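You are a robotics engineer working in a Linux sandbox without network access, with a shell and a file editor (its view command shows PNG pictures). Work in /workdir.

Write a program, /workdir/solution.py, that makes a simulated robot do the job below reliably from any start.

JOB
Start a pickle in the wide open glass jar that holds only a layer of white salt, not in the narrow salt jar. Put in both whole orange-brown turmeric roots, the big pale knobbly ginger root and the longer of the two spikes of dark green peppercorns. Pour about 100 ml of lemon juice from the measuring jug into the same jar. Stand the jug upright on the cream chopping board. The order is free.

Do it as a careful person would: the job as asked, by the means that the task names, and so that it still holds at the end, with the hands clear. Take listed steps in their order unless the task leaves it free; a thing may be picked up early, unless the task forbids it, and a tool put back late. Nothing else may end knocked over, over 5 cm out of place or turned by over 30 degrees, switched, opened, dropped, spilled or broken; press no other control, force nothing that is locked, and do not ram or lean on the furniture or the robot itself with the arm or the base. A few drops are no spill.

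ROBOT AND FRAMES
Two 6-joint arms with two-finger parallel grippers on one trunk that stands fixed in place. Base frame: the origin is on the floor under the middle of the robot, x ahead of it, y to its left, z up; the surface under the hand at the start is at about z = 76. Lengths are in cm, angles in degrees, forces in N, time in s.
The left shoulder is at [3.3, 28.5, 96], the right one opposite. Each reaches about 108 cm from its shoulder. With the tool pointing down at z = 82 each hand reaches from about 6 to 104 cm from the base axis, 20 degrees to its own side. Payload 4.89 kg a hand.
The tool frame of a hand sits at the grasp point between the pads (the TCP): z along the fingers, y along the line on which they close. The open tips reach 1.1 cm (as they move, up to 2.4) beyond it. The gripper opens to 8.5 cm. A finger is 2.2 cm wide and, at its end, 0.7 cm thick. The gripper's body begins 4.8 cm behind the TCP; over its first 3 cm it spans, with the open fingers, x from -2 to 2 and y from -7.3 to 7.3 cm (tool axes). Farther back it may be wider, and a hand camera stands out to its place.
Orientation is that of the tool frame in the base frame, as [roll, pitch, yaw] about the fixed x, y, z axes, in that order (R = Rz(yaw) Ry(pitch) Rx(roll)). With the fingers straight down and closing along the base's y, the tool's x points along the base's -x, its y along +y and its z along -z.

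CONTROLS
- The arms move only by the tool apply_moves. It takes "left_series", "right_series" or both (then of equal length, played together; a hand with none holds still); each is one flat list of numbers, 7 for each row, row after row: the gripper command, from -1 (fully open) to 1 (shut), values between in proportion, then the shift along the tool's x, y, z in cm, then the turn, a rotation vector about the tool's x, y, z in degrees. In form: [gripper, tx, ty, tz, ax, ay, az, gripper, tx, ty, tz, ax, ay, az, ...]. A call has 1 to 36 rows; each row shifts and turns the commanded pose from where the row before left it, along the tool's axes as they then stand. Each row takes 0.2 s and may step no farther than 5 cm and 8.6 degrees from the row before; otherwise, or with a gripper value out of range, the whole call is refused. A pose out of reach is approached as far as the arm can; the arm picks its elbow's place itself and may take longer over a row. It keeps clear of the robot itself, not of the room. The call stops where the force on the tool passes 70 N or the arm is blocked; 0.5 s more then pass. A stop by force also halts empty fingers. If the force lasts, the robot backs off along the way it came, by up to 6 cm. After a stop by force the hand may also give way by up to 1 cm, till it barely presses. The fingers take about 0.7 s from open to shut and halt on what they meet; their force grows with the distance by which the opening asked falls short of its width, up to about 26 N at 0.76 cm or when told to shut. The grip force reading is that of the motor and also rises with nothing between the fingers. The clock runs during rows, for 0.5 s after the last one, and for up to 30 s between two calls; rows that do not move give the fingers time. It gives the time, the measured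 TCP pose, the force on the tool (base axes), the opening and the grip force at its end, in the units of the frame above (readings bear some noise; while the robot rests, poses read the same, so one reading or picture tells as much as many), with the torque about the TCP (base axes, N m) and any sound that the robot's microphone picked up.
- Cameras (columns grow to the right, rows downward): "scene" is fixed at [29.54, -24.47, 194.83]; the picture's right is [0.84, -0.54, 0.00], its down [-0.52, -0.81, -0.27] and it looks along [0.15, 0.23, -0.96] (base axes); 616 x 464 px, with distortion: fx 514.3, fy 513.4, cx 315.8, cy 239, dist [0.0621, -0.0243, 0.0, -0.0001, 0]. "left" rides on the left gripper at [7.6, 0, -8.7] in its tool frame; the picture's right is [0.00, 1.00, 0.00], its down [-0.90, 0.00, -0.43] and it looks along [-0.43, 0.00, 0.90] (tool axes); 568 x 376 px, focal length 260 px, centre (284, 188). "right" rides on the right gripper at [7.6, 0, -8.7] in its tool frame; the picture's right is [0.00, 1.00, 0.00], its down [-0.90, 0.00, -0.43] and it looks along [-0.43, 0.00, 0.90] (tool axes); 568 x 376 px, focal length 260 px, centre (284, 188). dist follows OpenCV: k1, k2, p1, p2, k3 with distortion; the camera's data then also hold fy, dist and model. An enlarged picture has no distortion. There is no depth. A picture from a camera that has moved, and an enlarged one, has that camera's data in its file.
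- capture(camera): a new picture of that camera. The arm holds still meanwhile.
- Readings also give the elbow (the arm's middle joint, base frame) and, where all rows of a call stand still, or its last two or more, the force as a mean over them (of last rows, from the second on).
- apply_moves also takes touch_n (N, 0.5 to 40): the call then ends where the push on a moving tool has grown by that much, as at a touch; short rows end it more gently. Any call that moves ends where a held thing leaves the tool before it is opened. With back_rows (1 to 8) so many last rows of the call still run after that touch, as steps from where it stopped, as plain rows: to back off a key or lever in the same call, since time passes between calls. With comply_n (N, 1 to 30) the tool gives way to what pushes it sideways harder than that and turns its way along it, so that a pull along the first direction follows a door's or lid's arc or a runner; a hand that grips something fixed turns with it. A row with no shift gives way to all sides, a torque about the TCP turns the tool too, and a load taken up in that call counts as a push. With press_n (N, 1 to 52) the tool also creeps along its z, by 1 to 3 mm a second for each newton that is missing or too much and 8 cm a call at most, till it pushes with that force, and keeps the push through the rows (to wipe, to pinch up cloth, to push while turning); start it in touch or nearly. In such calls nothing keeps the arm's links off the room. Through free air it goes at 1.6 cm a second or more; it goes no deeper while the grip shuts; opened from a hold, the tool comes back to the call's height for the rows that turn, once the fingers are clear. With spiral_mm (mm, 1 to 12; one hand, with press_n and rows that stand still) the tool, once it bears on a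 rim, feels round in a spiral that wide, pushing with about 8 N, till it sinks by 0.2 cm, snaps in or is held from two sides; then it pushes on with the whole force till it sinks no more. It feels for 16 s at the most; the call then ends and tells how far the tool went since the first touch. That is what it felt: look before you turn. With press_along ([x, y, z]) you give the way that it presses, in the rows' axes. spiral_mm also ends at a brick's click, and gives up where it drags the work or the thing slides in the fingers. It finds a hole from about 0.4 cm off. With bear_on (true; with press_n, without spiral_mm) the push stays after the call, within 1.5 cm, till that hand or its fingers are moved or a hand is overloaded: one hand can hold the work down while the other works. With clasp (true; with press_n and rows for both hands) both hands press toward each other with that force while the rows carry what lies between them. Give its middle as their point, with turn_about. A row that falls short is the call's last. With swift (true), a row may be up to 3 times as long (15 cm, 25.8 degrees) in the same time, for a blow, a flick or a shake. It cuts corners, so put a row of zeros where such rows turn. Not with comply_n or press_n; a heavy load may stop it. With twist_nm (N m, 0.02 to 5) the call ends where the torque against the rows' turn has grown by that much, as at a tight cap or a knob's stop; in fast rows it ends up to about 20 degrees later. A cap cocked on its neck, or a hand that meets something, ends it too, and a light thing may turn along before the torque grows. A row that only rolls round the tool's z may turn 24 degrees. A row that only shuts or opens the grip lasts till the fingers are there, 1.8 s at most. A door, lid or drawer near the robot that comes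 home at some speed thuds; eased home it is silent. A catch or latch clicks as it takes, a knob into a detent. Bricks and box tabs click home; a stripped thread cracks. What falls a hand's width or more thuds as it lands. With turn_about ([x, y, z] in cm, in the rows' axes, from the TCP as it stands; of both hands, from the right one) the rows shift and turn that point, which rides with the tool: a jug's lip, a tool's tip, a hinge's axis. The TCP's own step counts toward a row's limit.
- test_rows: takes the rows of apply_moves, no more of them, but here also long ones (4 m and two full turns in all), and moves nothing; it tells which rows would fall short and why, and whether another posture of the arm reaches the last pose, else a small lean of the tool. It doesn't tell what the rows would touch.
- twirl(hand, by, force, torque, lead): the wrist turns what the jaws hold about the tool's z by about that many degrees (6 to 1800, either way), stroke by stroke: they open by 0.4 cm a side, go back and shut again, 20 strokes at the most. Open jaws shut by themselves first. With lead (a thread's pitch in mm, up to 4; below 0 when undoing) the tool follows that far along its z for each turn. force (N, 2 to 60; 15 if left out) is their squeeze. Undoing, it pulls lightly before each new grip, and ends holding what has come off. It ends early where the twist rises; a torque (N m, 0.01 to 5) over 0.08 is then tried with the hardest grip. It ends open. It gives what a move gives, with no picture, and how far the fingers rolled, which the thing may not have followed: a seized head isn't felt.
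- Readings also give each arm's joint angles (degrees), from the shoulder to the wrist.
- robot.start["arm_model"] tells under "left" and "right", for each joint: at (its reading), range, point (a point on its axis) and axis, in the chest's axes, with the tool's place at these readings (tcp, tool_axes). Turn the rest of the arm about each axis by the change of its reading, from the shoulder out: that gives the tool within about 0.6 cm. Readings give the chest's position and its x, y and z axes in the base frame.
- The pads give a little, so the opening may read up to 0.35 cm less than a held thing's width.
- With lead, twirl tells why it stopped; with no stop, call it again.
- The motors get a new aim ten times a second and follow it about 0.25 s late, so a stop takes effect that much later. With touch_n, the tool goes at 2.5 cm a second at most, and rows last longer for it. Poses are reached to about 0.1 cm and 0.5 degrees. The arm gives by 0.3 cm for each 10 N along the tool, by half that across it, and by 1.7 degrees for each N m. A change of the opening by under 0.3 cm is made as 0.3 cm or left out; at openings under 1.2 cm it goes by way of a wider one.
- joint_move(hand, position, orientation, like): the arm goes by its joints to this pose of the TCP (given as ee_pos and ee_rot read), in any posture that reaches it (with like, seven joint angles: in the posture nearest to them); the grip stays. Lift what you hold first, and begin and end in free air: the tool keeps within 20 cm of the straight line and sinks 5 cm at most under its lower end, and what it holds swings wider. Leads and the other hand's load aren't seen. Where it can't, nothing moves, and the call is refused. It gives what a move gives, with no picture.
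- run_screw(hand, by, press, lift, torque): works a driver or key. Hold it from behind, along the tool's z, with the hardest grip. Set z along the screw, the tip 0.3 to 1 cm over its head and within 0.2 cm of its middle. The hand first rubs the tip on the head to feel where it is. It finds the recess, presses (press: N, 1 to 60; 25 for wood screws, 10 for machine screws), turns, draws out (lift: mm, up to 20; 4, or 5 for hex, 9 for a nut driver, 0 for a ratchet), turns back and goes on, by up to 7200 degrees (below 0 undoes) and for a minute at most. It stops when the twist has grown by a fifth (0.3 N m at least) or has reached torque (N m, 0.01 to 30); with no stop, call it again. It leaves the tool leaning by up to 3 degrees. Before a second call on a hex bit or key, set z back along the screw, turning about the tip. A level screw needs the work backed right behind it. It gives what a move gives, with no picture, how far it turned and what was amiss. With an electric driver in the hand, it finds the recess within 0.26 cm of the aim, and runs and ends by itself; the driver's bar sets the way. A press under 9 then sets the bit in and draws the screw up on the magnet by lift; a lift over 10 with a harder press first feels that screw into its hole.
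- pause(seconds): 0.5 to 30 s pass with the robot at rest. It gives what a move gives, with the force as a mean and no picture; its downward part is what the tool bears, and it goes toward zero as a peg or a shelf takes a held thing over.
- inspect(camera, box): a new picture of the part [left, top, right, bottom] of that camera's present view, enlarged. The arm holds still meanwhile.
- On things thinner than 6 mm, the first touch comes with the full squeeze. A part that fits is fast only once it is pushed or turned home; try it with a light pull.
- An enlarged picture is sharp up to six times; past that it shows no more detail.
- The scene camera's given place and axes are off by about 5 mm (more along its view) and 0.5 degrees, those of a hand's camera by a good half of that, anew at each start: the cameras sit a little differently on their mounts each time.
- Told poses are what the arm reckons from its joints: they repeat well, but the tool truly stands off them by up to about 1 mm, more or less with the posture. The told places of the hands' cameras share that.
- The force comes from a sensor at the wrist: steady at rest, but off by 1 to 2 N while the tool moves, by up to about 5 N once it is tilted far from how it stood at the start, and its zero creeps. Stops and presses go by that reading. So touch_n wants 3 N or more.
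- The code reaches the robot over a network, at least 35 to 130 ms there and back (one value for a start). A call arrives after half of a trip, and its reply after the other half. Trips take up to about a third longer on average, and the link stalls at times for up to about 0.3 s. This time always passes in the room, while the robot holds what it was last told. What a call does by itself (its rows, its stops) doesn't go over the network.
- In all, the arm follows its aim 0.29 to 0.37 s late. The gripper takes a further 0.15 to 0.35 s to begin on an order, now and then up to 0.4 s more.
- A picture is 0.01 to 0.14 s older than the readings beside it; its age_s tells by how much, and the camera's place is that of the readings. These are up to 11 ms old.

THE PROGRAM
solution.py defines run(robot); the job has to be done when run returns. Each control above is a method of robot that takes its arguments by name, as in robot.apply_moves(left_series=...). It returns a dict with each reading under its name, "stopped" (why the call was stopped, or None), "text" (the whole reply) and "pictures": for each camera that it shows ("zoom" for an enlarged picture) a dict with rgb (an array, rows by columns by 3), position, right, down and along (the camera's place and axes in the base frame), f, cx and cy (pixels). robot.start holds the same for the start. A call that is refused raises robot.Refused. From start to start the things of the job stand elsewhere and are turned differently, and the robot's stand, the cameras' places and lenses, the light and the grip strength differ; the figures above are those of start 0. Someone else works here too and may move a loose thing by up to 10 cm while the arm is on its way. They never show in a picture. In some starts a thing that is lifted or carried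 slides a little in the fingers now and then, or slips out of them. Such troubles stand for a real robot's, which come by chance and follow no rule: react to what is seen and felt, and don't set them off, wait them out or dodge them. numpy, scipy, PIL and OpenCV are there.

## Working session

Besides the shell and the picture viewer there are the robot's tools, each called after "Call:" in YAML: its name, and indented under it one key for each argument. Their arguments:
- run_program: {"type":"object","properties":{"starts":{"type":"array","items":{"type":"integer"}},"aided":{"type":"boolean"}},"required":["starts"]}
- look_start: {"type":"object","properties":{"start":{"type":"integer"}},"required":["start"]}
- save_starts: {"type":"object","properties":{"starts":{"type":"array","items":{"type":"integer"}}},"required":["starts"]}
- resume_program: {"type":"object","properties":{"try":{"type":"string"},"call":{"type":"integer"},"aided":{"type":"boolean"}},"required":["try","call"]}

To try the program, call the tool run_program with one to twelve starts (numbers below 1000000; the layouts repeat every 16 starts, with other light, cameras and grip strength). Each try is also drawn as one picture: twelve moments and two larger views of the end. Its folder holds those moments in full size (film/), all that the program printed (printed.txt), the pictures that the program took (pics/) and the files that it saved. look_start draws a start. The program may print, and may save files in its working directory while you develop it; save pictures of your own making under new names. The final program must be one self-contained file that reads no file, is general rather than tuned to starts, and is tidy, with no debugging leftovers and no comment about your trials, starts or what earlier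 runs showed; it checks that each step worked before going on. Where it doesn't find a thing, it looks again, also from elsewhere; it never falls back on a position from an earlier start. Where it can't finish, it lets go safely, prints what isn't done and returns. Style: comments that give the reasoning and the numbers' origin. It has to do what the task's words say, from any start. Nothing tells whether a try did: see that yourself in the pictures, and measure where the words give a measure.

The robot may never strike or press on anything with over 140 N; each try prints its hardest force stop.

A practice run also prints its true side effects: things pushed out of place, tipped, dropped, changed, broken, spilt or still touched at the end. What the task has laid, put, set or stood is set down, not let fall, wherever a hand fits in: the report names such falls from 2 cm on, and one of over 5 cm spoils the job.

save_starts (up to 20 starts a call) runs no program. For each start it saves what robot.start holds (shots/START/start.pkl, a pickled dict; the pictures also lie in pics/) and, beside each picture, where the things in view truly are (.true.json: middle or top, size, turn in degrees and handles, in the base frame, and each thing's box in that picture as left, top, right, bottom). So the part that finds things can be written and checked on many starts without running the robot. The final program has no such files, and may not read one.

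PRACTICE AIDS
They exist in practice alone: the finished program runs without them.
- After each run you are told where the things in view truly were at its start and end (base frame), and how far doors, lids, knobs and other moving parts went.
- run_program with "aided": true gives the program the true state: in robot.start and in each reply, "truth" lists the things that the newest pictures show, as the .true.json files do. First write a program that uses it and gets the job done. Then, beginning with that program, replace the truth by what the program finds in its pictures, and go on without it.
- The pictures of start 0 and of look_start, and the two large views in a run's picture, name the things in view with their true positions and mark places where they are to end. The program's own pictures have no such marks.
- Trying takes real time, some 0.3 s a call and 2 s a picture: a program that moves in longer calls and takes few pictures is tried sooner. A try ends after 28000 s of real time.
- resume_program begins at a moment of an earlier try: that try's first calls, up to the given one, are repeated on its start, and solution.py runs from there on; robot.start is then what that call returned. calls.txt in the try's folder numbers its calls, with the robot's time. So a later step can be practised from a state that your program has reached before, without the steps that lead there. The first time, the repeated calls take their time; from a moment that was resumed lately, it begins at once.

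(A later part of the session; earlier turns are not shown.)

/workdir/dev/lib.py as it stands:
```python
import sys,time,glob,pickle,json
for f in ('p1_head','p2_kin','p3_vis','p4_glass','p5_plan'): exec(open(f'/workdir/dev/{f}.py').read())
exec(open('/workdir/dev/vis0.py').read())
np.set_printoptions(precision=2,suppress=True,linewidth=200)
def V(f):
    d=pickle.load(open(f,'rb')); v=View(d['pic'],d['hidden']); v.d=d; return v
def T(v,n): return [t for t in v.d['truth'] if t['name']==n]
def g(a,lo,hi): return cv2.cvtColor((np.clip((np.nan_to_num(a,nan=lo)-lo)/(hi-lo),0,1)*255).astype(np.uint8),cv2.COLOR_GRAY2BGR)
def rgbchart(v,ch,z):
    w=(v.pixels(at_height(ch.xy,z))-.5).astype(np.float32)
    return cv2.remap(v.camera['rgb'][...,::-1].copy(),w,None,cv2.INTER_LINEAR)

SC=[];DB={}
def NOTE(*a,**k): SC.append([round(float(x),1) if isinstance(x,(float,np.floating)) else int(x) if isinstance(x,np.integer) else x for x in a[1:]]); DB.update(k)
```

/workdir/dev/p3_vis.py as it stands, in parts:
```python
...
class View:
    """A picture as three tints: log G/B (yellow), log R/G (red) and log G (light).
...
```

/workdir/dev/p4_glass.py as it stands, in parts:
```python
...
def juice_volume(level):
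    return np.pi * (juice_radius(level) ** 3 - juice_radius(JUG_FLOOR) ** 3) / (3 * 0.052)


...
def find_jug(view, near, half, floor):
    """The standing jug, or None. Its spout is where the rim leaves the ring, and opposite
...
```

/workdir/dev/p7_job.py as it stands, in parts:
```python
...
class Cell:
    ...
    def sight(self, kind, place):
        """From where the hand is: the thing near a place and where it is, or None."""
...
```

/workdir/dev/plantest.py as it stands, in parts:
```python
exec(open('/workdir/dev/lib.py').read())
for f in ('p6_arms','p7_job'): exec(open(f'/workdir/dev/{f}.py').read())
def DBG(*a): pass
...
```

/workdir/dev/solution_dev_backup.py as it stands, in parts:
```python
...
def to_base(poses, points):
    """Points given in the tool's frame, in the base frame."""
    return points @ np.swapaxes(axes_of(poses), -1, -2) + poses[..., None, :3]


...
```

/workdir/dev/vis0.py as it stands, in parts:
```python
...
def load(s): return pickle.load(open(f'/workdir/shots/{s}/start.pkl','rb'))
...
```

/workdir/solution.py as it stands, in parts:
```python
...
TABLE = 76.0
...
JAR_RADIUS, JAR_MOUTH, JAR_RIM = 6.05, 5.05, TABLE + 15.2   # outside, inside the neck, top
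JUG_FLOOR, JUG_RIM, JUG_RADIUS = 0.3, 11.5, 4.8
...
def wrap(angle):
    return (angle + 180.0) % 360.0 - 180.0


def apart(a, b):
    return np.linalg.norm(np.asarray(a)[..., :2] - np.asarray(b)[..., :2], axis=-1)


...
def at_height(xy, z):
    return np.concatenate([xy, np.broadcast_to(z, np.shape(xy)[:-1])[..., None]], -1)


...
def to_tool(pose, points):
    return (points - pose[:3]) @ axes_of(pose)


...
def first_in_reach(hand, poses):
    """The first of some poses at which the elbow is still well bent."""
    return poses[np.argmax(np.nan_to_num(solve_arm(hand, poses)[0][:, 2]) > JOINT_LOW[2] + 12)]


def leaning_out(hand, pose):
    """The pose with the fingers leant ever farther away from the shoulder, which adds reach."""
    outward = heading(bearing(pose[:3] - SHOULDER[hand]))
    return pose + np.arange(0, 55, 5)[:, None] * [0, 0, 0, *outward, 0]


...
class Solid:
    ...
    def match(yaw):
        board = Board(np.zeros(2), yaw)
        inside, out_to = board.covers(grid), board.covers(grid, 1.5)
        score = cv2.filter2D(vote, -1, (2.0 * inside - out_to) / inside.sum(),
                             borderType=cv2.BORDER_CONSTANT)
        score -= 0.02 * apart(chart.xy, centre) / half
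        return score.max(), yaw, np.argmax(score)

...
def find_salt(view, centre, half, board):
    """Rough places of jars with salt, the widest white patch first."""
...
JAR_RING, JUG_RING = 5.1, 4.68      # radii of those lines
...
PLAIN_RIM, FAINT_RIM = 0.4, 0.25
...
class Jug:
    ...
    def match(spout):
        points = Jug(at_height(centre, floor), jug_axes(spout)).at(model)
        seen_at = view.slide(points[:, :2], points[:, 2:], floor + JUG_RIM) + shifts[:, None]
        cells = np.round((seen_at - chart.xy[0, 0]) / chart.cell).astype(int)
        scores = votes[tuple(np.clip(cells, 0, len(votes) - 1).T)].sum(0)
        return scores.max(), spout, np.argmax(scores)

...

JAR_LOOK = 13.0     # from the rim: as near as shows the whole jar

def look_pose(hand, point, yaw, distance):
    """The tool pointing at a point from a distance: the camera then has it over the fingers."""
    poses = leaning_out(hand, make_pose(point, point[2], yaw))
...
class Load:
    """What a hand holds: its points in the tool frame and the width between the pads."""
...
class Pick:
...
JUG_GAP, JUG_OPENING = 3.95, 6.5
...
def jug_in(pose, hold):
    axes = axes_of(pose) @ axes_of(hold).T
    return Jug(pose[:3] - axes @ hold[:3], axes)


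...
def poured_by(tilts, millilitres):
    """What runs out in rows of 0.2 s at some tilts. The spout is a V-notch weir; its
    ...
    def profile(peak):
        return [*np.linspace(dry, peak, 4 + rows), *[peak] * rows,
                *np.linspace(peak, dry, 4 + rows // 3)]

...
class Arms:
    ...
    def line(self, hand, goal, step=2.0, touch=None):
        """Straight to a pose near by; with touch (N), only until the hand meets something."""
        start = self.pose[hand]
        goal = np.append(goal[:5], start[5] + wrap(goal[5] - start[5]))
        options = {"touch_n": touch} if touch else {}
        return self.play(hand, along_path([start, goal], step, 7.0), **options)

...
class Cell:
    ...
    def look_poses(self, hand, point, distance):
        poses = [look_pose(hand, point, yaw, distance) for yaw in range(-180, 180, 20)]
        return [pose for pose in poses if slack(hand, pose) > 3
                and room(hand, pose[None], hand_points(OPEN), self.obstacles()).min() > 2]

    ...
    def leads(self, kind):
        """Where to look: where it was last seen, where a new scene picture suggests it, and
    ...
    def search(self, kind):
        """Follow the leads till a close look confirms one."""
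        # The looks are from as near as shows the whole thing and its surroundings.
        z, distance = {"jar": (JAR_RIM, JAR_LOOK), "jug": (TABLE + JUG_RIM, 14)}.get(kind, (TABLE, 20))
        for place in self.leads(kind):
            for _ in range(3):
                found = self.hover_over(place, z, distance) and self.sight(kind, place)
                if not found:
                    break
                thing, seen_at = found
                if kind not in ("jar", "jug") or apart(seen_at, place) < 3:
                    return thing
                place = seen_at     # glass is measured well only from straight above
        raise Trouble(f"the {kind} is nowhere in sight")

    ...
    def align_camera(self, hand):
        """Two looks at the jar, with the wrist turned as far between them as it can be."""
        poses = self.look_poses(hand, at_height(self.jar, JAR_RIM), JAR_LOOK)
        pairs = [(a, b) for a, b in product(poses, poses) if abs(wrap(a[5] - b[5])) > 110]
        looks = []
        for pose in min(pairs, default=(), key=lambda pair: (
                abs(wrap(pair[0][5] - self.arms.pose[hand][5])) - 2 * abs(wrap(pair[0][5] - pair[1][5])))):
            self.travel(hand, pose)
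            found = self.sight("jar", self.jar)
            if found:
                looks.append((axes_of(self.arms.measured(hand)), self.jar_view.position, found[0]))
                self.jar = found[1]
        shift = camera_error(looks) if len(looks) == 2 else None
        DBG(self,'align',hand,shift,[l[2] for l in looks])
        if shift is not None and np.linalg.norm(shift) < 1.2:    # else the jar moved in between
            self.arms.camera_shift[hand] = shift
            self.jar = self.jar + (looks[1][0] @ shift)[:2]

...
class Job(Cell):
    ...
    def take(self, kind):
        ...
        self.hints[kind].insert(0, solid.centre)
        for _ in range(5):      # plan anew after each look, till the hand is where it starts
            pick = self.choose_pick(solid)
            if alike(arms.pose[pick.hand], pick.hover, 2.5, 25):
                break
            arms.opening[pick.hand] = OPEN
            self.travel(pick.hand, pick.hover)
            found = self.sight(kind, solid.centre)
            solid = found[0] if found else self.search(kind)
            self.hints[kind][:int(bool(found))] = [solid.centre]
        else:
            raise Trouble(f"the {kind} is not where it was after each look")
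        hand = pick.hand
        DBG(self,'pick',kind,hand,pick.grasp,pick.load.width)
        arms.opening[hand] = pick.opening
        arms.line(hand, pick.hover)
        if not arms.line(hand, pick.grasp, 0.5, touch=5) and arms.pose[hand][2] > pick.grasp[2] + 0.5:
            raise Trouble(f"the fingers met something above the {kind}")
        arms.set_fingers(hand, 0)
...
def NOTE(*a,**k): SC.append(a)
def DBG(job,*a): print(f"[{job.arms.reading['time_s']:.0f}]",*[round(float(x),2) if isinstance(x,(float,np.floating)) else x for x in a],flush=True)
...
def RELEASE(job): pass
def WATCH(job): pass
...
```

```bash
cd /workdir && cat > dev/final.py <<'EOF'
import re,ast
parts=['p1_head','p2_kin','p3_vis','p4_glass','p5_plan','p6_arms','p7_job']
out=[]
for p in parts:
    L=[l for l in open(f'/workdir/dev/{p}.py').read().split('\n') if not re.match(r'\s*(NOTE|DBG|RELEASE|WATCH)\(',l)]
    out.append('\n'.join(L).strip('\n'))
src='\n\n\n'.join(out)+'\n'
ast.parse(src)
open('/workdir/solution.py','w').write(src)
for i,l in enumerate(src.split('\n'),1):
    if len(l)>100: print(i,len(l),l)
# unused names
t=ast.parse(src)
defs=set()
for n in ast.walk(t):
    if isinstance(n,(ast.FunctionDef,ast.ClassDef)): defs.add(n.name)
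    if isinstance(n,ast.Name) and isinstance(n.ctx,ast.Store): defs.add(n.id)
    if isinstance(n,ast.Attribute) and isinstance(n.ctx,ast.Store): defs.add(n.attr)
    if isinstance(n,ast.arg): defs.add(n.arg)
used={n.id for n in ast.walk(t) if isinstance(n,ast.Name) and isinstance(n.ctx,ast.Load)}|{n.attr for n in ast.walk(t) if isinstance(n,ast.Attribute) and isinstance(n.ctx,ast.Load)}
print('unused',sorted(defs-used))
import builtins
names={n.id for n in ast.walk(t) if isinstance(n,ast.Name) and isinstance(n.ctx,ast.Load)}
print('undefined',sorted(names-defs-set(dir(builtins))))
print(len(src.split('\n')),'lines')
EOF
python3 dev/final.py
```

```text
235 102         return first_in_reach(hand, np.linspace(top, pose, 12) if upright else leaning_out(hand, top))
606 104             off += [eye[:2] + scale * (ring[:2] - told[:2]) - p[3:], [2 * (scale * ring[2] - JAR_RING)]]
816 102             found.append((cost, Pick(hand, hover, grasp, opening, Load(to_tool(grasp, body), width))))
886 103     return profile(np.interp(amount, [poured_by(profile(peak), millilitres) for peak in peaks], peaks))
1022 101             pieces.append(np.concatenate([load.points + 0.6 * d for d in (*np.eye(3), *-np.eye(3))]))
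1143 104             return find_salt(view, centre, half, self.board) + ([ring[:2]] if share > FAINT_RIM else [])
1165 103         z, distance = {"jar": (JAR_RIM, JAR_LOOK), "jug": (TABLE + JUG_RIM, 14)}.get(kind, (TABLE, 20))
1212 107                 abs(wrap(pair[0][5] - self.arms.pose[hand][5])) - 2 * abs(wrap(pair[0][5] - pair[1][5])))):
1305 102         if not arms.line(hand, pick.grasp, 0.5, touch=5) and arms.pose[hand][2] > pick.grasp[2] + 0.5:
1406 114             if earlier and apart(earlier.foot, self.jug.foot) < 0.2 and abs(earlier.level - self.jug.level) < 0.1:
1464 109         tilt = np.degrees(np.arccos(np.clip(jug_in(self.arms.pose[self.hand], self.hold).axes[2, 2], -1, 1)))
1505 101         for opening in (JUG_GAP + 0.35, JUG_GAP + 0.8, JUG_OPENING):    # it settles between the pads
unused ['_', 'run']
undefined ['Rotation', 'cv2', 'dataclass', 'least_squares', 'np', 'product', 'trouble']
1587 lines
```

```bash
cd /workdir && python3 - <<'EOF'
def rep(f,a,b):
    p=f'dev/{f}.py'; s=open(p).read(); assert s.count(a)==1,(f,a,s.count(a)); open(p,'w').write(s.replace(a,b))
rep('p2_kin','''        return first_in_reach(hand, np.linspace(top, pose, 12) if upright else leaning_out(hand, top))
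''','''        choices = np.linspace(top, pose, 12) if upright else leaning_out(hand, top)
        return first_in_reach(hand, choices)
''')
rep('p4_glass','''            off += [eye[:2] + scale * (ring[:2] - told[:2]) - p[3:], [2 * (scale * ring[2] - JAR_RING)]]
''','''            off.append(eye[:2] + scale * (ring[:2] - told[:2]) - p[3:])
            off.append([2 * (scale * ring[2] - JAR_RING)])
''')
rep('p5_plan','''            found.append((cost, Pick(hand, hover, grasp, opening, Load(to_tool(grasp, body), width))))
''','''            load = Load(to_tool(grasp, body), width)
            found.append((cost, Pick(hand, hover, grasp, opening, load)))
''')
rep('p5_plan','''    return profile(np.interp(amount, [poured_by(profile(peak), millilitres) for peak in peaks], peaks))
''','''    yields = [poured_by(profile(peak), millilitres) for peak in peaks]
    return profile(np.interp(amount, yields, peaks))
''')
rep('p5_plan','''JAR_LOOK = 13.0     # from the rim: as near as shows the whole jar

def''','''JAR_LOOK = 13.0     # from the rim: as near as shows the whole jar


def''')
rep('p6_arms','''            pieces.append(np.concatenate([load.points + 0.6 * d for d in (*np.eye(3), *-np.eye(3))]))
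''','''            margins = 0.6 * np.concatenate([np.eye(3), -np.eye(3)])
            pieces.append(np.concatenate([load.points + margin for margin in margins]))
''')
rep('p7_job','''            return find_salt(view, centre, half, self.board) + ([ring[:2]] if share > FAINT_RIM else [])
''','''            rims = [ring[:2]] if share > FAINT_RIM else []
            return find_salt(view, centre, half, self.board) + rims
''')
rep('p7_job','''        z, distance = {"jar": (JAR_RIM, JAR_LOOK), "jug": (TABLE + JUG_RIM, 14)}.get(kind, (TABLE, 20))
        for place in self.leads(kind):
''','''        glass = {"jar": (JAR_RIM, JAR_LOOK), "jug": (TABLE + JUG_RIM, 14)}
        z, distance = glass.get(kind, (TABLE, 20))
        for place in self.leads(kind):
''')
rep('p7_job','''                if kind not in ("jar", "jug") or apart(seen_at, place) < 3:''','''                if kind not in glass or apart(seen_at, place) < 3:''')
rep('p7_job','''        poses = self.look_poses(hand, at_height(self.jar, JAR_RIM), JAR_LOOK)
        pairs = [(a, b) for a, b in product(poses, poses) if abs(wrap(a[5] - b[5])) > 110]
        looks = []
        for pose in min(pairs, default=(), key=lambda pair: (
                abs(wrap(pair[0][5] - self.arms.pose[hand][5])) - 2 * abs(wrap(pair[0][5] - pair[1][5])))):
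''','''        def turn(a, b):
            return abs(wrap(a[5] - b[5]))

        poses = self.look_poses(hand, at_height(self.jar, JAR_RIM), JAR_LOOK)
        pairs = [pair for pair in product(poses, poses) if turn(*pair) > 110]
        now, looks = self.arms.pose[hand], []
        for pose in min(pairs, default=(), key=lambda pair: turn(now, pair[0]) - 2 * turn(*pair)):
''')
rep('p7_job','''            solid = found[0] if found else self.search(kind)
            self.hints[kind][:int(bool(found))] = [solid.centre]
''','''            if found:
                self.hints[kind].pop(0)
            solid = found[0] if found else self.search(kind)
            self.hints[kind].insert(0, solid.centre)
''')
rep('p7_job','''        if not arms.line(hand, pick.grasp, 0.5, touch=5) and arms.pose[hand][2] > pick.grasp[2] + 0.5:
''','''        arms.line(hand, pick.grasp, 0.5, touch=5)
        if arms.pose[hand][2] > pick.grasp[2] + 0.5:
''')
rep('p7_job','''            if earlier and apart(earlier.foot, self.jug.foot) < 0.2 and abs(earlier.level - self.jug.level) < 0.1:
''','''            if (earlier and apart(earlier.foot, self.jug.foot) < 0.2
                    and abs(earlier.level - self.jug.level) < 0.1):
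''')
rep('p7_job','''        tilt = np.degrees(np.arccos(np.clip(jug_in(self.arms.pose[self.hand], self.hold).axes[2, 2], -1, 1)))
''','''        axis = jug_in(self.arms.pose[self.hand], self.hold).axes[:, 2]
        tilt = np.degrees(np.arctan2(np.hypot(*axis[:2]), axis[2]))
''')
rep('p7_job','''        for opening in (JUG_GAP + 0.35, JUG_GAP + 0.8, JUG_OPENING):    # it settles between the pads
''','''        # The fingers open bit by bit, so that the jug settles between the pads.
        for opening in (JUG_GAP + 0.35, JUG_GAP + 0.8, JUG_OPENING):
''')
EOF
python3 dev/final.py; grep -n -i -E "trial|start [0-9]|run[s ]|earlier|test|debug|truth|open\(" solution.py
```

```text
unused ['_', 'run']
undefined ['Rotation', 'cv2', 'dataclass', 'least_squares', 'np', 'product', 'trouble']
1603 lines
424:    smallest, largest, shortest, longest = SOLID_SIZE[kind]
426:        smallest, shortest = 0.6 * smallest, 0.75 * shortest
434:        if shortest < length < longest and on_table and chart.seen[chart.halo(blob, 0.3)].all():
866:    """What runs out in rows of 0.2 s at some tilts. The spout is a V-notch weir; its
1415:        earlier = None
1419:            if (earlier and apart(earlier.foot, self.jug.foot) < 0.2
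1420:                    and abs(earlier.level - self.jug.level) < 0.1):
1422:            earlier = self.jug
1425:        left = juice_volume((earlier.level + self.jug.level) / 2)
1496:        raise Trouble(f"only {self.poured:.0f} ml have run out")
```

```bash
cd /workdir && cat > dev/jugcheck.py <<'EOF'
import sys,glob,pickle,numpy as np
sys.path.insert(0,'/workdir'); import solution as S
import time
n=0;bad=0
for d in sorted(glob.glob('runs/026_start*'))[:10]:
    row=[]
    for f in sorted(glob.glob(d+'/v*_sight-search.pkl'))[-4:]:
        v=pickle.load(open(f,'rb')); view=S.View(v['pic'],v['hidden'])
        place=S.to_base(v['pose'],np.array([[0,0,14.]]))[0,:2]
        t=time.time()
        j=S.find_jug(view,place,12,S.BOARD_TOP)
        row.append(None if j is None else (np.round(j.foot[:2]-place,1).tolist(),round(float(S.juice_volume(j.level)))))
    print(d[-7:],row,round(time.time()-t,2))
EOF
python3 dev/jugcheck.py; grep -h " jug " runs/026_start*/log.txt | tail -8
```

```text
[234]   jug [67.76 -0.49 76.  ] 14.32 246.01
[234] jug 246.04 0.0
[316]   jug [92.66 11.06 76.8 ] -32.48 142.68
[319]   jug [92.68 11.09 76.8 ] -32.43 142.54
[319] jug 142.61 103.43
[320]   jug [92.68 11.09 76.8 ] -32.46 142.24
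[322]   jug [92.68 11.1  76.8 ] -32.52 142.42
[322] jug 142.33 103.71Traceback (most recent call last):
  File "/workdir/dev/jugcheck.py", line 13, in <module>
    print(d[-7:],row,round(time.time()-t,2))
                                       ^
NameError: name 't' is not defined
```

```bash
cd /workdir && ls runs/026_start63 | head -50 | tr '\n' ' '; ls runs/026_start63 | tail -12 | tr '\n' ' '
```

```text
calls.txt film film.png log.txt pics printed.txt solution.py v001_survey-attempt.pkl v002_sight-sight.pkl v003_sight-sight.pkl v004_sight-sight.pkl v005_sight-sight.pkl v006_sight-sight.pkl v007_sight-sight.pkl v008_sight-sight.pkl v009_sight-sight.pkl v010_sight-sight.pkl v011_sight-sight.pkl v012_sight-sight.pkl v013_sight-sight.pkl v014_sight-sight.pkl v015_sight-sight.pkl v016_sight-sight.pkl v017_sight-sight.pkl v018_sight-sight.pkl v019_sight-sight.pkl v020_sight-sight.pkl v021_sight-sight.pkl v022_sight-sight.pkl v023_sight-sight.pkl v024_sight-sight.pkl v025_sight-sight.pkl v026_take_jug-pour.pkl v027_sight-sight.pkl v028_sight-sight.pkl v029_sight-sight.pkl v030_sight-sight.pkl v031_sight-sight.pkl v032_sight-sight.pkl v033_sight-sight.pkl v034_sight-sight.pkl v035_sight-sight.pkl v036_jug_is_on_board-stand_jug.pkl v025_sight-sight.pkl v026_take_jug-pour.pkl v027_sight-sight.pkl v028_sight-sight.pkl v029_sight-sight.pkl v030_sight-sight.pkl v031_sight-sight.pkl v032_sight-sight.pkl v033_sight-sight.pkl v034_sight-sight.pkl v035_sight-sight.pkl v036_jug_is_on_board-stand_jug.pkl 
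```

```bash
cd /workdir && cat > dev/jugcheck.py <<'EOF'
import sys,glob,pickle,numpy as np
sys.path.insert(0,'/workdir'); import solution as S
import time
for d in sorted(glob.glob('runs/026_start*'))[:10]:
    row=[]
    for f in sorted(glob.glob(d+'/v*_sight-sight.pkl'))[-3:]:
        v=pickle.load(open(f,'rb')); view=S.View(v['pic'],v['hidden'])
        place=S.to_base(v['pose'],np.array([[0,0,14.]]))[0,:2]
        t=time.time()
        j=S.find_jug(view,place,12,S.BOARD_TOP)
        row.append(None if j is None else (np.round(j.foot[:2],1).tolist(),round(float(S.juice_volume(j.level)))))
    print(d[-7:],row,round(time.time()-t,2))
    print('     ',[l.strip() for l in open(d+'/log.txt') if '  jug [' in l][-1])
EOF
python3 dev/jugcheck.py
```

```text
start56 [([92.3, 10.9], 147), ([92.3, 10.9], 147), ([92.3, 10.9], 146)] 0.1
      [450]   jug [92.31 10.91 76.8 ] -29.93 146.7
start57 [([83.1, -7.6], 169), ([83.1, -7.6], 169), ([83.1, -7.6], 169)] 0.09
      [484]   jug [83.1  -7.58 76.8 ] -50.02 169.18
start58 [([83.5, -22.7], 145), ([83.5, -22.7], 145), ([83.5, -22.6], 146)] 0.09
      [414]   jug [ 83.46 -22.65  76.8 ] 178.17 145.38
start59 [([77.4, -6.3], 154), ([77.4, -6.3], 154), ([77.4, -6.3], 154)] 0.08
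      [656]   jug [77.43 -6.33 76.8 ] -84.21 153.6
start60 [([77.9, -7.5], 169), ([77.9, -7.5], 169), ([77.9, -7.5], 169)] 0.09
      [469]   jug [77.88 -7.5  76.8 ] -68.7 168.96
start61 [([78.1, -17.6], 239), ([78.1, -17.6], 239), ([78.1, -17.6], 239)] 0.08
      [429]   jug [ 78.08 -17.62  76.8 ] -45.34 239.17
start62 [([81.6, -13.6], 155), ([81.6, -13.6], 155), ([81.6, -13.6], 155)] 0.08
      [470]   jug [ 81.64 -13.6   76.8 ] -97.71 155.23
start63 [([79.8, -18.0], 133), ([79.8, -18.0], 137), ([79.8, -18.0], 134)] 0.08
      [322]   jug [ 79.82 -18.02  76.8 ] -58.3 133.15
start66 [([78.0, -12.3], 157), ([78.1, -12.3], 156), ([78.0, -12.3], 157)] 0.08
      [362]   jug [ 78.04 -12.31  76.8 ] -60.25 156.55
start67 [([92.7, 11.1], 142), ([92.7, 11.1], 142), ([92.7, 11.1], 142)] 0.09
      [322]   jug [92.68 11.1  76.8 ] -32.52 142.42
```

Call:
run_program:
  starts: [64,65,68,69,70,78]

```text
start 64: the program ran to its end; ended at 390 s after 185 calls; force stops 0; side effects: none; picture: runs/027_start64/film.png
truly, at the start (base frame, cm): turmeric root middle [25.2, -8.9, 76.8], turned 32.0 degrees; wide jar middle [61.4, 14.3, 83.6], turned 82.0 degrees; turmeric root middle [59.3, -24.4, 76.8], turned -99.0 degrees; ginger root middle [50.5, -33.6, 77.4], turned 96.0 degrees; green pepper spike middle [76.7, -8.7, 77.4], turned -60.0 degrees; measuring jug middle [39.8, -5.8, 81.8], turned -101.0 degrees; chopping board top [79.8, -12.8, 76.8], turned 88.0 degrees; orange lid middle [68.0, -44.0, 88.9], turned 90.0 degrees; small pickle jar middle [68.0, -44.0, 82.9], turned 90.0 degrees
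truly, at the end (base frame, cm): wide jar middle [61.4, 14.3, 83.6], turned 83.0 degrees; ginger root middle [62.4, 13.9, 80.6], turned -25.0 degrees; measuring jug middle [77.4, -11.5, 82.6], turned 116.0 degrees; chopping board top [79.8, -12.8, 76.8], turned 88.0 degrees
truly, parts that move: lighter button slides from 0 (shut) to 4 (open) mm: -0 at the start, -0 to -0 on the way, -0 at the end
Done; 102 ml of juice were poured.

start 65: the program ran to its end; ended at 412 s after 204 calls; force stops 0; side effects: none; picture: runs/027_start65/film.png
truly, at the start (base frame, cm): turmeric root middle [52.6, -17.7, 76.8], turned 98.0 degrees; wide jar middle [71.6, 7.2, 83.6], turned 53.0 degrees; turmeric root middle [68.4, -43.5, 76.8], turned -102.0 degrees; ginger root middle [62.2, -20.5, 77.4], turned -76.0 degrees; green pepper spike middle [93.6, -24.3, 77.4], turned -156.0 degrees; measuring jug middle [46.2, -3.1, 81.8], turned 163.0 degrees; chopping board top [89.9, -22.7, 76.8], turned 88.0 degrees; orange lid middle [78.0, -54.0, 88.9], turned 90.0 degrees; small pickle jar middle [78.0, -54.0, 82.9], turned 90.0 degrees
truly, at the end (base frame, cm): turmeric root middle [71.6, 10.5, 77.3], turned 137.0 degrees; wide jar middle [71.6, 7.2, 83.6], turned 53.0 degrees; turmeric root middle [73.0, 4.4, 77.9], turned 178.0 degrees; ginger root middle [70.2, 7.2, 78.7], turned 99.0 degrees; measuring jug middle [86.9, -21.6, 82.6], turned 129.0 degrees; chopping board top [89.9, -22.7, 76.8], turned 88.0 degrees
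truly, parts that move: lighter button slides from 0 (shut) to 4 (open) mm: -0 at the start, -0 to -0 on the way, -0 at the end
Done; 104 ml of juice were poured.

start 68: the program ran to its end; ended at 452 s after 208 calls; force stops 0; side effects: none; picture: runs/027_start68/film.png
truly, at the start (base frame, cm): turmeric root middle [62.5, -13.2, 76.8], turned -36.0 degrees; wide jar middle [71.9, 11.9, 83.6], turned -177.0 degrees; turmeric root middle [41.8, -37.9, 76.8], turned 24.0 degrees; ginger root middle [70.4, -23.0, 77.4], turned -10.0 degrees; green pepper spike middle [83.0, -17.9, 77.4], turned -176.0 degrees; measuring jug middle [54.0, -0.9, 81.8], turned -30.0 degrees; chopping board top [89.8, -17.8, 76.8], turned 88.0 degrees
truly, at the end (base frame, cm): wide jar middle [71.9, 11.9, 83.6], turned -177.0 degrees; turmeric root middle [72.5, 15.1, 77.9], turned -176.0 degrees; ginger root middle [72.6, 13.2, 81.5], turned 49.0 degrees; measuring jug middle [87.8, -17.6, 82.6], turned 154.0 degrees; chopping board top [89.8, -17.8, 76.8], turned 88.0 degrees
truly, parts that move: lighter button slides from 0 (shut) to 4 (open) mm: -0 at the start, -0 to -0 on the way, -0 at the end
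Done; 107 ml of juice were poured.

start 69: the program ran to its end; ended at 329 s after 157 calls; force stops 0; side effects: none; picture: runs/027_start69/film.png
truly, at the start (base frame, cm): turmeric root middle [45.2, -0.3, 76.8], turned -64.0 degrees; wide jar middle [67.2, 20.9, 83.6], turned -88.0 degrees; turmeric root middle [59.2, -19.8, 76.8], turned -47.0 degrees; ginger root middle [56.5, -2.6, 77.4], turned 44.0 degrees; green pepper spike middle [89.7, -10.4, 77.4], turned 122.0 degrees; measuring jug middle [42.7, 12.9, 81.8], turned -110.0 degrees; chopping board top [84.8, -7.8, 76.8], turned 88.0 degrees; orange lid middle [73.0, -39.0, 88.9], turned 90.0 degrees
truly, at the end (base frame, cm): wide jar middle [67.2, 20.9, 83.6], turned -88.0 degrees; ginger root middle [66.2, 22.1, 80.2], turned 163.0 degrees; measuring jug middle [80.5, -6.4, 82.6], turned 100.0 degrees
truly, parts that move: lighter button slides from 0 (shut) to 4 (open) mm: -0 at the start, -0 to -0 on the way, -0 at the end
Done; 93 ml of juice were poured.

start 70: the program ran to its end; ended at 347 s after 174 calls; force stops 0; side effects: none; picture: runs/027_start70/film.png
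truly, at the start (base frame, cm): turmeric root middle [35.8, -26.3, 76.8], turned -168.0 degrees; wide jar middle [65.2, 22.4, 83.6], turned -35.0 degrees; turmeric root middle [32.2, -12.4, 76.8], turned 9.0 degrees; ginger root middle [58.5, -23.2, 77.4], turned 16.0 degrees; green pepper spike middle [76.5, -10.8, 77.4], turned -104.0 degrees; measuring jug middle [33.8, 5.5, 81.8], turned 107.0 degrees; chopping board top [79.8, -12.8, 76.8], turned 88.0 degrees; orange lid middle [68.0, -44.0, 88.9], turned 90.0 degrees
truly, at the end (base frame, cm): wide jar middle [65.2, 22.4, 83.6], turned -35.0 degrees; ginger root middle [64.1, 23.1, 80.9], turned 158.0 degrees; measuring jug middle [78.0, -11.2, 82.6], turned 124.0 degrees; chopping board top [79.8, -12.8, 76.8], turned 88.0 degrees
truly, parts that move: lighter button slides from 0 (shut) to 4 (open) mm: -0 at the start, -0 to -0 on the way, -0 at the end
Trouble: the spike did not come up with the hand.
Done; 97 ml of juice were poured.

start 78: the program ran to its end; ended at 561 s after 288 calls; force stops 0; side effects: none; picture: runs/027_start78/film.png
truly, at the start (base frame, cm): turmeric root middle [41.6, -27.4, 76.8], turned 111.0 degrees; wide jar middle [60.0, 21.6, 83.6], turned 86.0 degrees; turmeric root middle [36.8, -15.3, 76.8], turned -156.0 degrees; ginger root middle [61.1, 4.1, 77.4], turned -55.0 degrees; green pepper spike middle [85.8, -12.3, 77.4], turned 68.0 degrees; measuring jug middle [39.7, 5.4, 81.8], turned 22.0 degrees; chopping board top [84.8, -12.8, 76.8], turned 88.0 degrees; orange lid middle [73.0, -44.0, 88.9], turned 90.0 degrees; small pickle jar middle [73.0, -44.0, 82.9], turned 90.0 degrees
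truly, at the end (base frame, cm): turmeric root middle [62.2, 22.9, 77.9], turned 102.0 degrees; wide jar middle [60.0, 21.6, 83.6], turned 86.0 degrees; turmeric root middle [62.2, 24.2, 78.9], turned 130.0 degrees; ginger root middle [58.7, 22.7, 81.1], turned 115.0 degrees; green pepper spike middle [58.5, 24.1, 77.9], turned 179.0 degrees; measuring jug middle [78.1, -11.1, 82.6], turned 117.0 degrees; chopping board top [84.8, -12.8, 76.8], turned 88.0 degrees
truly, parts that move: lighter button slides from 0 (shut) to 4 (open) mm: -0 at the start, -0 to -0 on the way, -0 at the end
Trouble: the turmeric does not show in the jar.
Trouble: the turmeric did not come up with the hand.
Trouble: there is no free way for the left arm.
Trouble: the turmeric did not come up with the hand.
Trouble: there is no free way for the left arm.
Trouble: the ginger did not come up with the hand.
Trouble: the fingers are not flat on the jug's handle and wall.
Done; 102 ml of juice were poured.
```

View /workdir/runs/027_start78/film.png

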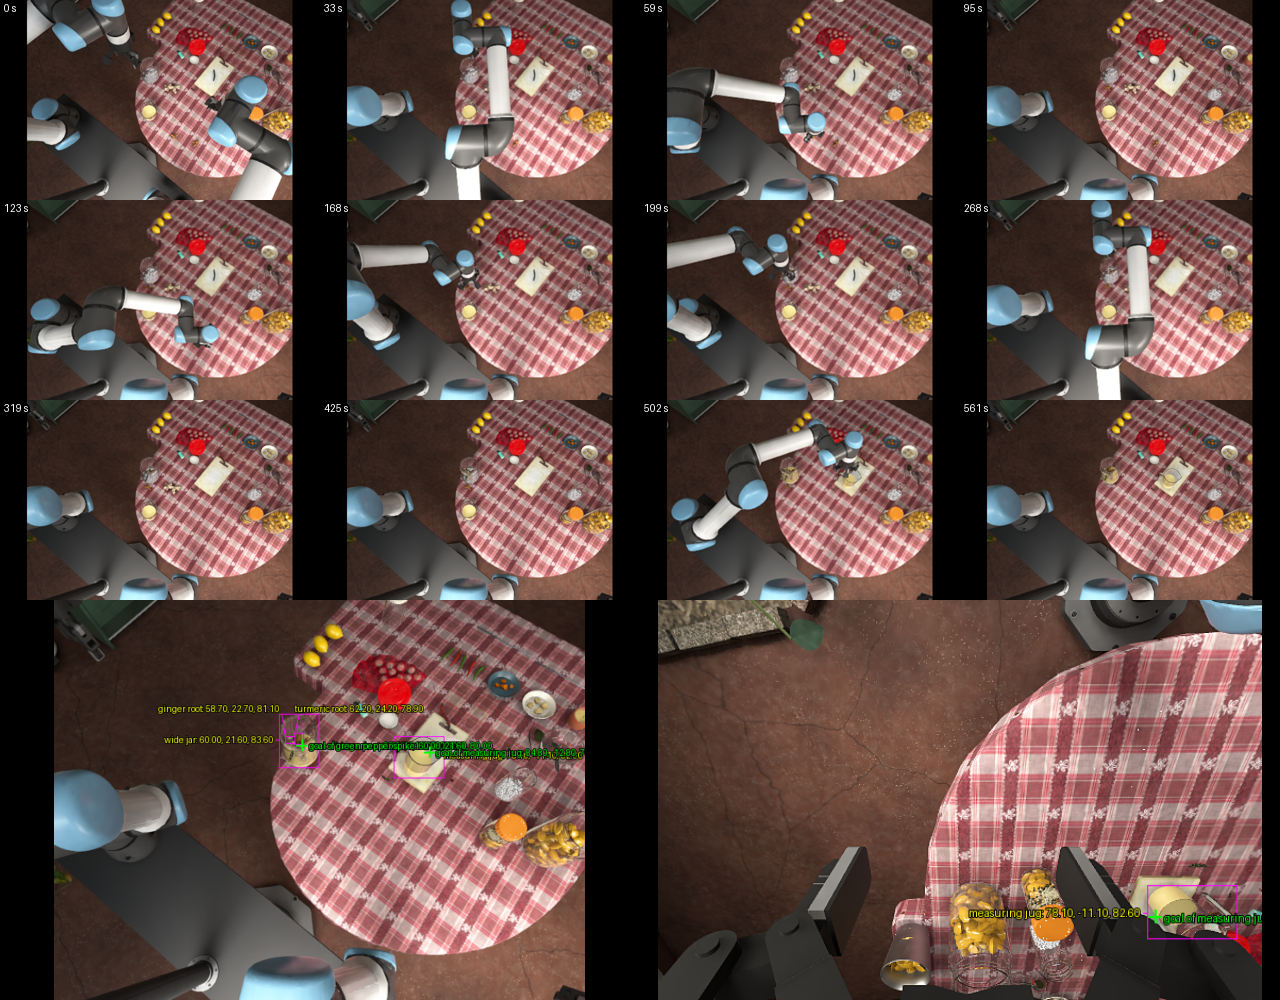

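```bash
cd /workdir && ls runs/027_start78 runs/027_start78/film; ls runs/027_start78/pics | head -150 | tr '\n' ' '; cut -c1-200 runs/027_start78/calls.txt | head -40
```

```text
runs/027_start78:
calls.txt
film
film.png
pics
printed.txt
solution.py

runs/027_start78/film:
00_0s.png
01_33s.png
02_59s.png
03_95s.png
04_123s.png
05_168s.png
06_199s.png
07_268s.png
08_319s.png
09_425s.png
10_502s.png
11_561s.png
000_left.json 000_left.png 000_right.json 000_right.png 000_scene.json 000_scene.png 004_scene.json 004_scene.png 008_zoom.json 008_zoom.png 011_zoom.json 011_zoom.png 015_zoom.json 015_zoom.png 021_zoom.json 021_zoom.png 025_zoom.json 025_zoom.png 028_zoom.json 028_zoom.png 032_right.json 032_right.png 038_left.json 038_left.png 048_zoom.json 048_zoom.png 058_zoom.json 058_zoom.png 062_scene.json 062_scene.png 066_zoom.json 066_zoom.png 069_zoom.json 069_zoom.png 073_left.json 073_left.png 077_left.json 077_left.png 087_zoom.json 087_zoom.png 096_zoom.json 096_zoom.png 100_left.json 100_left.png 103_left.json 103_left.png 106_scene.json 106_scene.png 109_left.json 109_left.png 113_left.json 113_left.png 124_scene.json 124_scene.png 127_zoom.json 127_zoom.png 130_zoom.json 130_zoom.png 134_left.json 134_left.png 137_left.json 137_left.png 148_scene.json 148_scene.png 151_zoom.json 151_zoom.png 154_zoom.json 154_zoom.png 158_left.json 158_left.png 162_right.json 162_right.png 172_zoom.json 172_zoom.png 181_zoom.json 181_zoom.png 184_right.json 184_right.png 189_left.json 189_left.png 198_scene.json 198_scene.png 201_zoom.json 201_zoom.png 204_zoom.json 204_zoom.png 207_left.json 207_left.png 211_left.json 211_left.png 220_zoom.json 220_zoom.png 228_zoom.json 228_zoom.png 232_zoom.json 232_zoom.png 235_zoom.json 235_zoom.png 238_left.json 238_left.png 246_zoom.json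 246_zoom.png 257_scene.json 257_scene.png 260_zoom.json 260_zoom.png 263_zoom.json 263_zoom.png 266_zoom.json 266_zoom.png 268_zoom.json 268_zoom.png 271_left.json 271_left.png 279_zoom.json 279_zoom.png 287_left.json 287_left.png 297_zoom.json 297_zoom.png 300_zoom.json 300_zoom.png 302_zoom.json 302_zoom.png 304_zoom.json 304_zoom.png 306_left.json 306_left.png 309_left.json 309_left.png 312_left.json 312_left.png 321_zoom.json 321_zoom.png 329_zoom.json 329_zoom.png 1 2.9 s apply_moves
2 5.5 s apply_moves
3 5.5 s capture
4 10.1 s apply_moves
5 11.1 s pause
6 11.2 s inspect
7 13.8 s apply_moves
8 14.8 s pause
9 14.9 s inspect
10 20.5 s apply_moves
11 21.6 s pause
12 21.7 s inspect
13 26.9 s apply_moves
14 31.8 s apply_moves
15 32.9 s pause
16 32.9 s inspect
17 38.5 s apply_moves
18 39.6 s pause
19 39.7 s inspect
20 42.1 s apply_moves
21 43.2 s pause
22 43.3 s inspect
23 45.4 s apply_moves
24 46.4 s pause
25 46.5 s capture
26 53.2 s apply_moves
27 58.1 s apply_moves
28 59.1 s pause
29 59.2 s capture
30 62.3 s apply_moves
31 66.9 s apply_moves
32 68.6 s apply_moves
33 69.7 s apply_moves
34 71.6 s apply_moves
35 75.0 s apply_moves
36 76.0 s pause
37 76.1 s inspect
38 77.5 s apply_moves
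39 81.3 s apply_moves
40 83.0 s apply_moves
```

```bash
cd /workdir && cat > dev/pm.py <<'EOF'
import sys,glob,cv2,numpy as np
d=sys.argv[1]; ids=sys.argv[2].split(','); cols=int(sys.argv[3]) if len(sys.argv)>3 else 4
ims=[]
for i in ids:
    f=glob.glob(f'{d}/pics/{int(i):03d}_*.png')[0]; im=cv2.imread(f); w=1600//cols; im=cv2.resize(im,(w,int(w*376/568)),interpolation=cv2.INTER_AREA)
    cv2.putText(im,f.split('/')[-1][:-4],(4,16),0,0.55,(0,255,255),2); ims.append(im)
while len(ims)%cols: ims.append(np.zeros_like(ims[0]))
cv2.imwrite('/workdir/dev/m.png',np.vstack([np.hstack(ims[i:i+cols]) for i in range(0,len(ims),cols)]))
EOF
python3 dev/pm.py runs/027_start78 32,38,48,58,66,73,77,87,96,100,103,109,113,134,137,158 4; cp dev/m.png dev/m1.png; python3 dev/pm.py runs/027_start78 162,172,181,184,189,207,211,220,228,238,246,306,309,312,321,329 4
```

```text
(no output)
```

View /workdir/dev/m1.png

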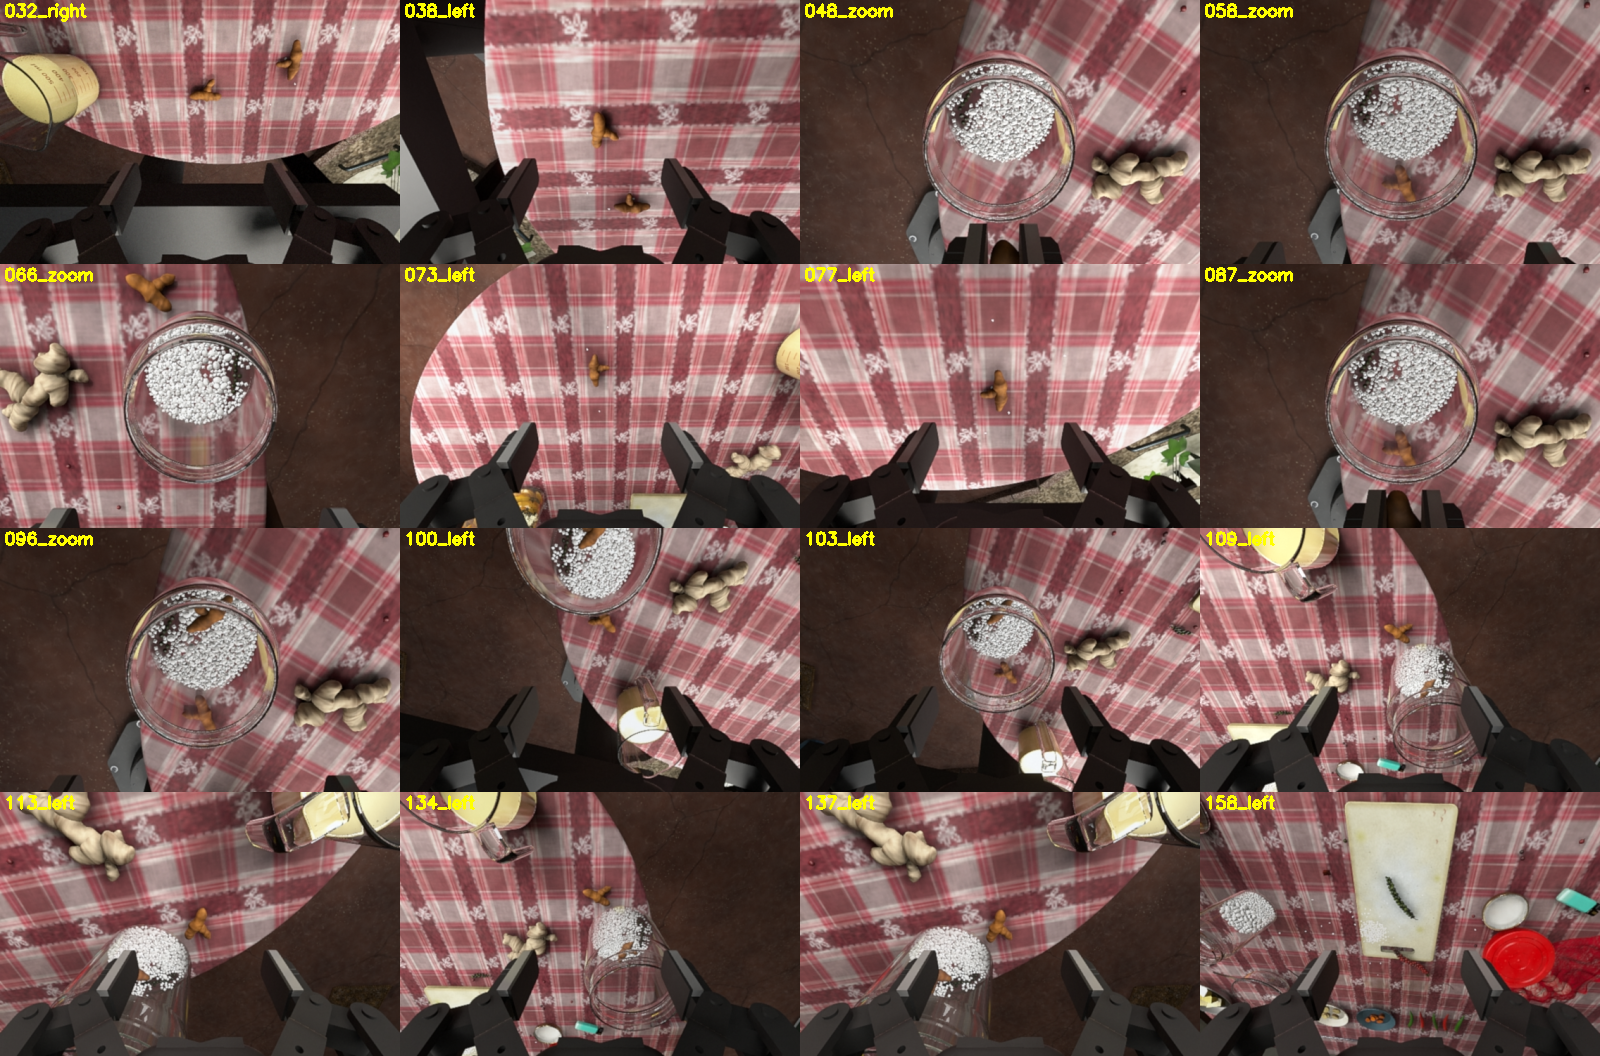

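View /workdir/dev/m.png

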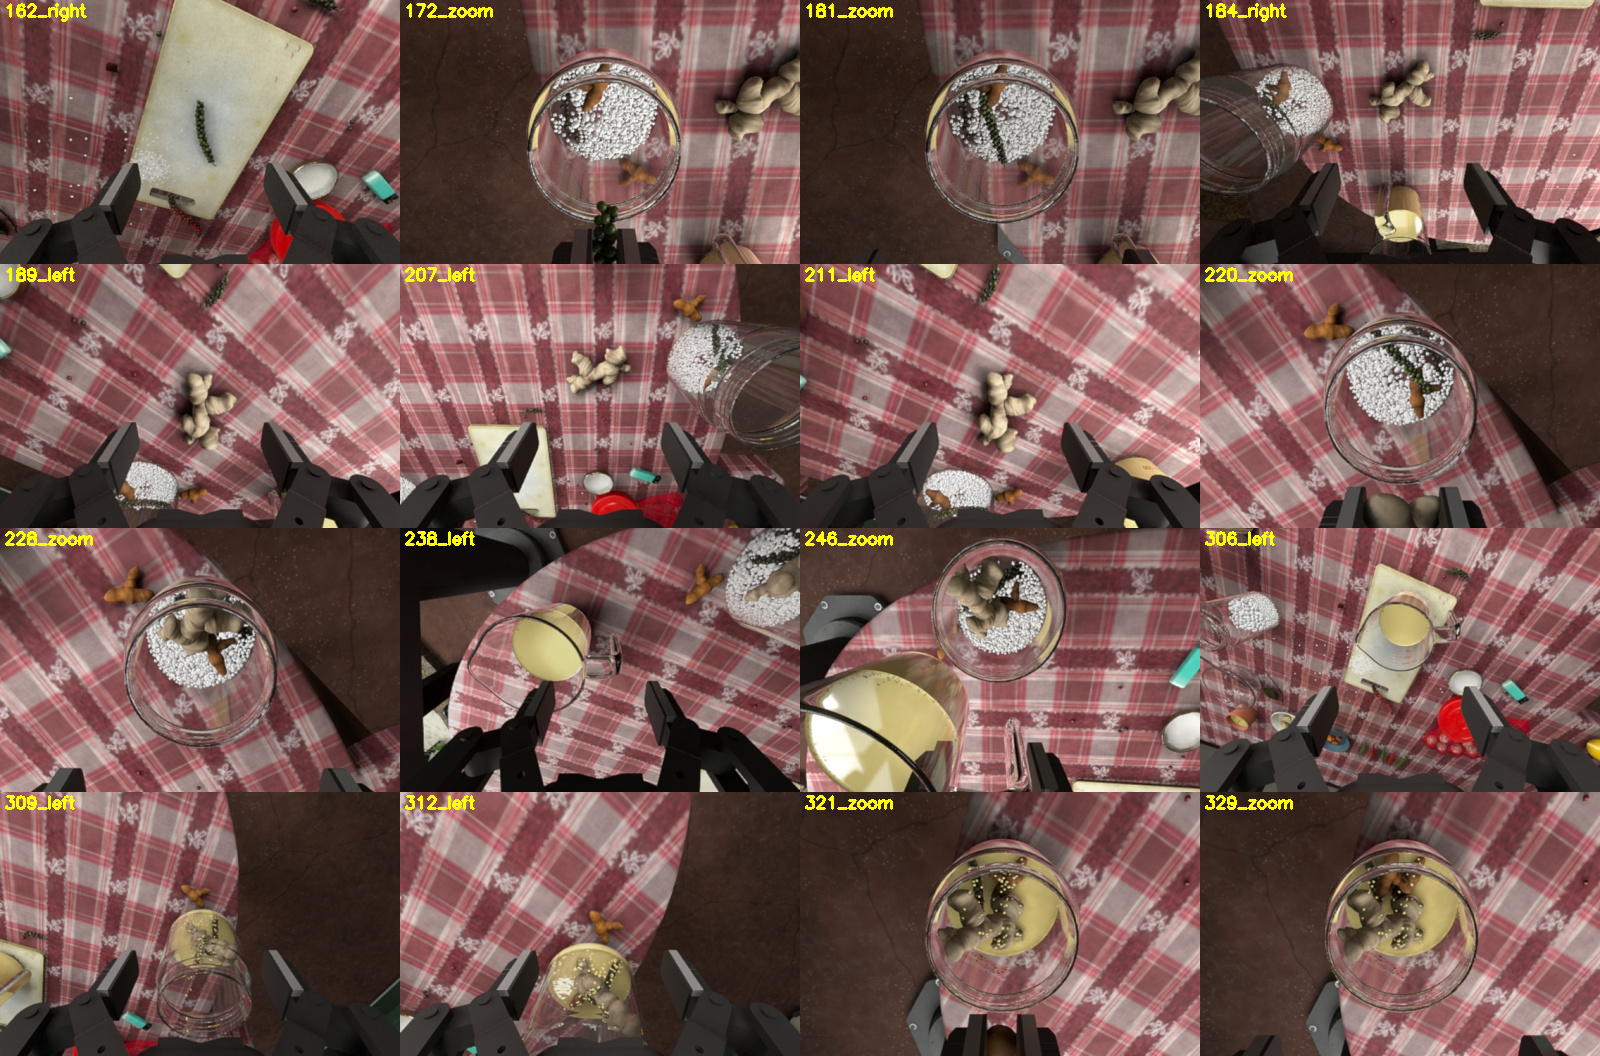

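```bash
cd /workdir && sed -n 85,135p runs/027_start78/calls.txt | tr '\n' ';'; cat runs/027_start78/pics/113_left.json; echo; cat runs/027_start78/pics/137_left.json; echo; cat dev/joblib.py; cat runs/027_start78/printed.txt
```

```text
85 161.9 s apply_moves;86 162.9 s pause;87 163.0 s capture;88 167.7 s apply_moves;89 168.7 s pause;90 168.8 s capture;91 172.2 s apply_moves;92 176.7 s apply_moves;93 178.4 s apply_moves;94 179.5 s apply_moves;95 181.3 s apply_moves;96 183.0 s apply_moves;97 184.6 s apply_moves;98 187.9 s apply_moves;99 188.0 s capture;100 191.7 s apply_moves;101 192.8 s pause;102 192.9 s inspect;103 195.3 s apply_moves;104 196.4 s pause;105 196.5 s inspect;106 198.5 s apply_moves;107 199.6 s pause;108 199.7 s capture;109 204.3 s apply_moves;110 205.3 s pause;111 205.4 s capture;112 208.8 s apply_moves;113 213.3 s apply_moves;114 215.0 s apply_moves;115 216.1 s apply_moves;116 217.9 s apply_moves;117 219.6 s apply_moves;118 221.2 s apply_moves;119 224.5 s apply_moves;120 224.6 s capture;121 229.1 s apply_moves;122 230.2 s pause;123 230.3 s inspect;124 233.6 s apply_moves;125 234.7 s pause;126 234.9 s inspect;127 238.2 s apply_moves;128 239.2 s pause;129 239.3 s capture;130 245.2 s apply_moves;131 249.5 s apply_moves;132 250.5 s pause;133 250.6 s capture;134 253.3 s apply_moves;135 257.9 s apply_moves;{"position": [50.11, 7.17, 97.08], "right": [-0.9845, 0.1751, -0.0009], "down": [0.1574, 0.8871, 0.4338], "along": [0.0768, 0.427, -0.901], "f": 259.8, "cx": 284.0, "cy": 188.0, "age_s": 0.047}
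{"position": [50.33, 7.2, 97.13], "right": [-0.9835, 0.1808, 0.003], "down": [0.1645, 0.888, 0.4295], "along": [0.075, 0.4229, -0.9031], "f": 259.8, "cx": 284.0, "cy": 188.0, "age_s": 0.04}
exec(open('/workdir/dev/lib.py').read())
exec(open('/workdir/dev/p6_arms.py').read()); exec(open('/workdir/dev/p7_job.py').read())
def DBG(*a): pass
class FakeArms: 
    def __init__(s): s.pose=dict(PARKED)
def fake(jar,jug,spout,board,byaw,level=4.0,by=(),floor=TABLE,full=250):
    j=Job.__new__(Job); j.arms=FakeArms(); j.hand=j.load=j.hold=None; j.jar=np.array(jar,float); j.board=Board(np.array(board,float),byaw)
    j.jug=Jug(np.array([*jug,floor],float),jug_axes(spout),level); j.bystanders=list(by); j.full=full; j.poured=0; j.salt_jars=[]
    return j
Trouble: the turmeric does not show in the jar.
Trouble: the turmeric did not come up with the hand.
Trouble: there is no free way for the left arm.
Trouble: the turmeric did not come up with the hand.
Trouble: there is no free way for the left arm.
Trouble: the ginger did not come up with the hand.
Trouble: the fingers are not flat on the jug's handle and wall.
Done; 102 ml of juice were poured.
```

```bash
cd /workdir && cp solution.py dev/final_027.py && cat > solution.py <<'EOF'
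def run(robot):
    print(robot.start["text"][:1500])
    for t in robot.start.get("truth", []):
        if "turm" in t["name"] or "wide" in t["name"]: print(t)
EOF
```

```text
(no output)
```

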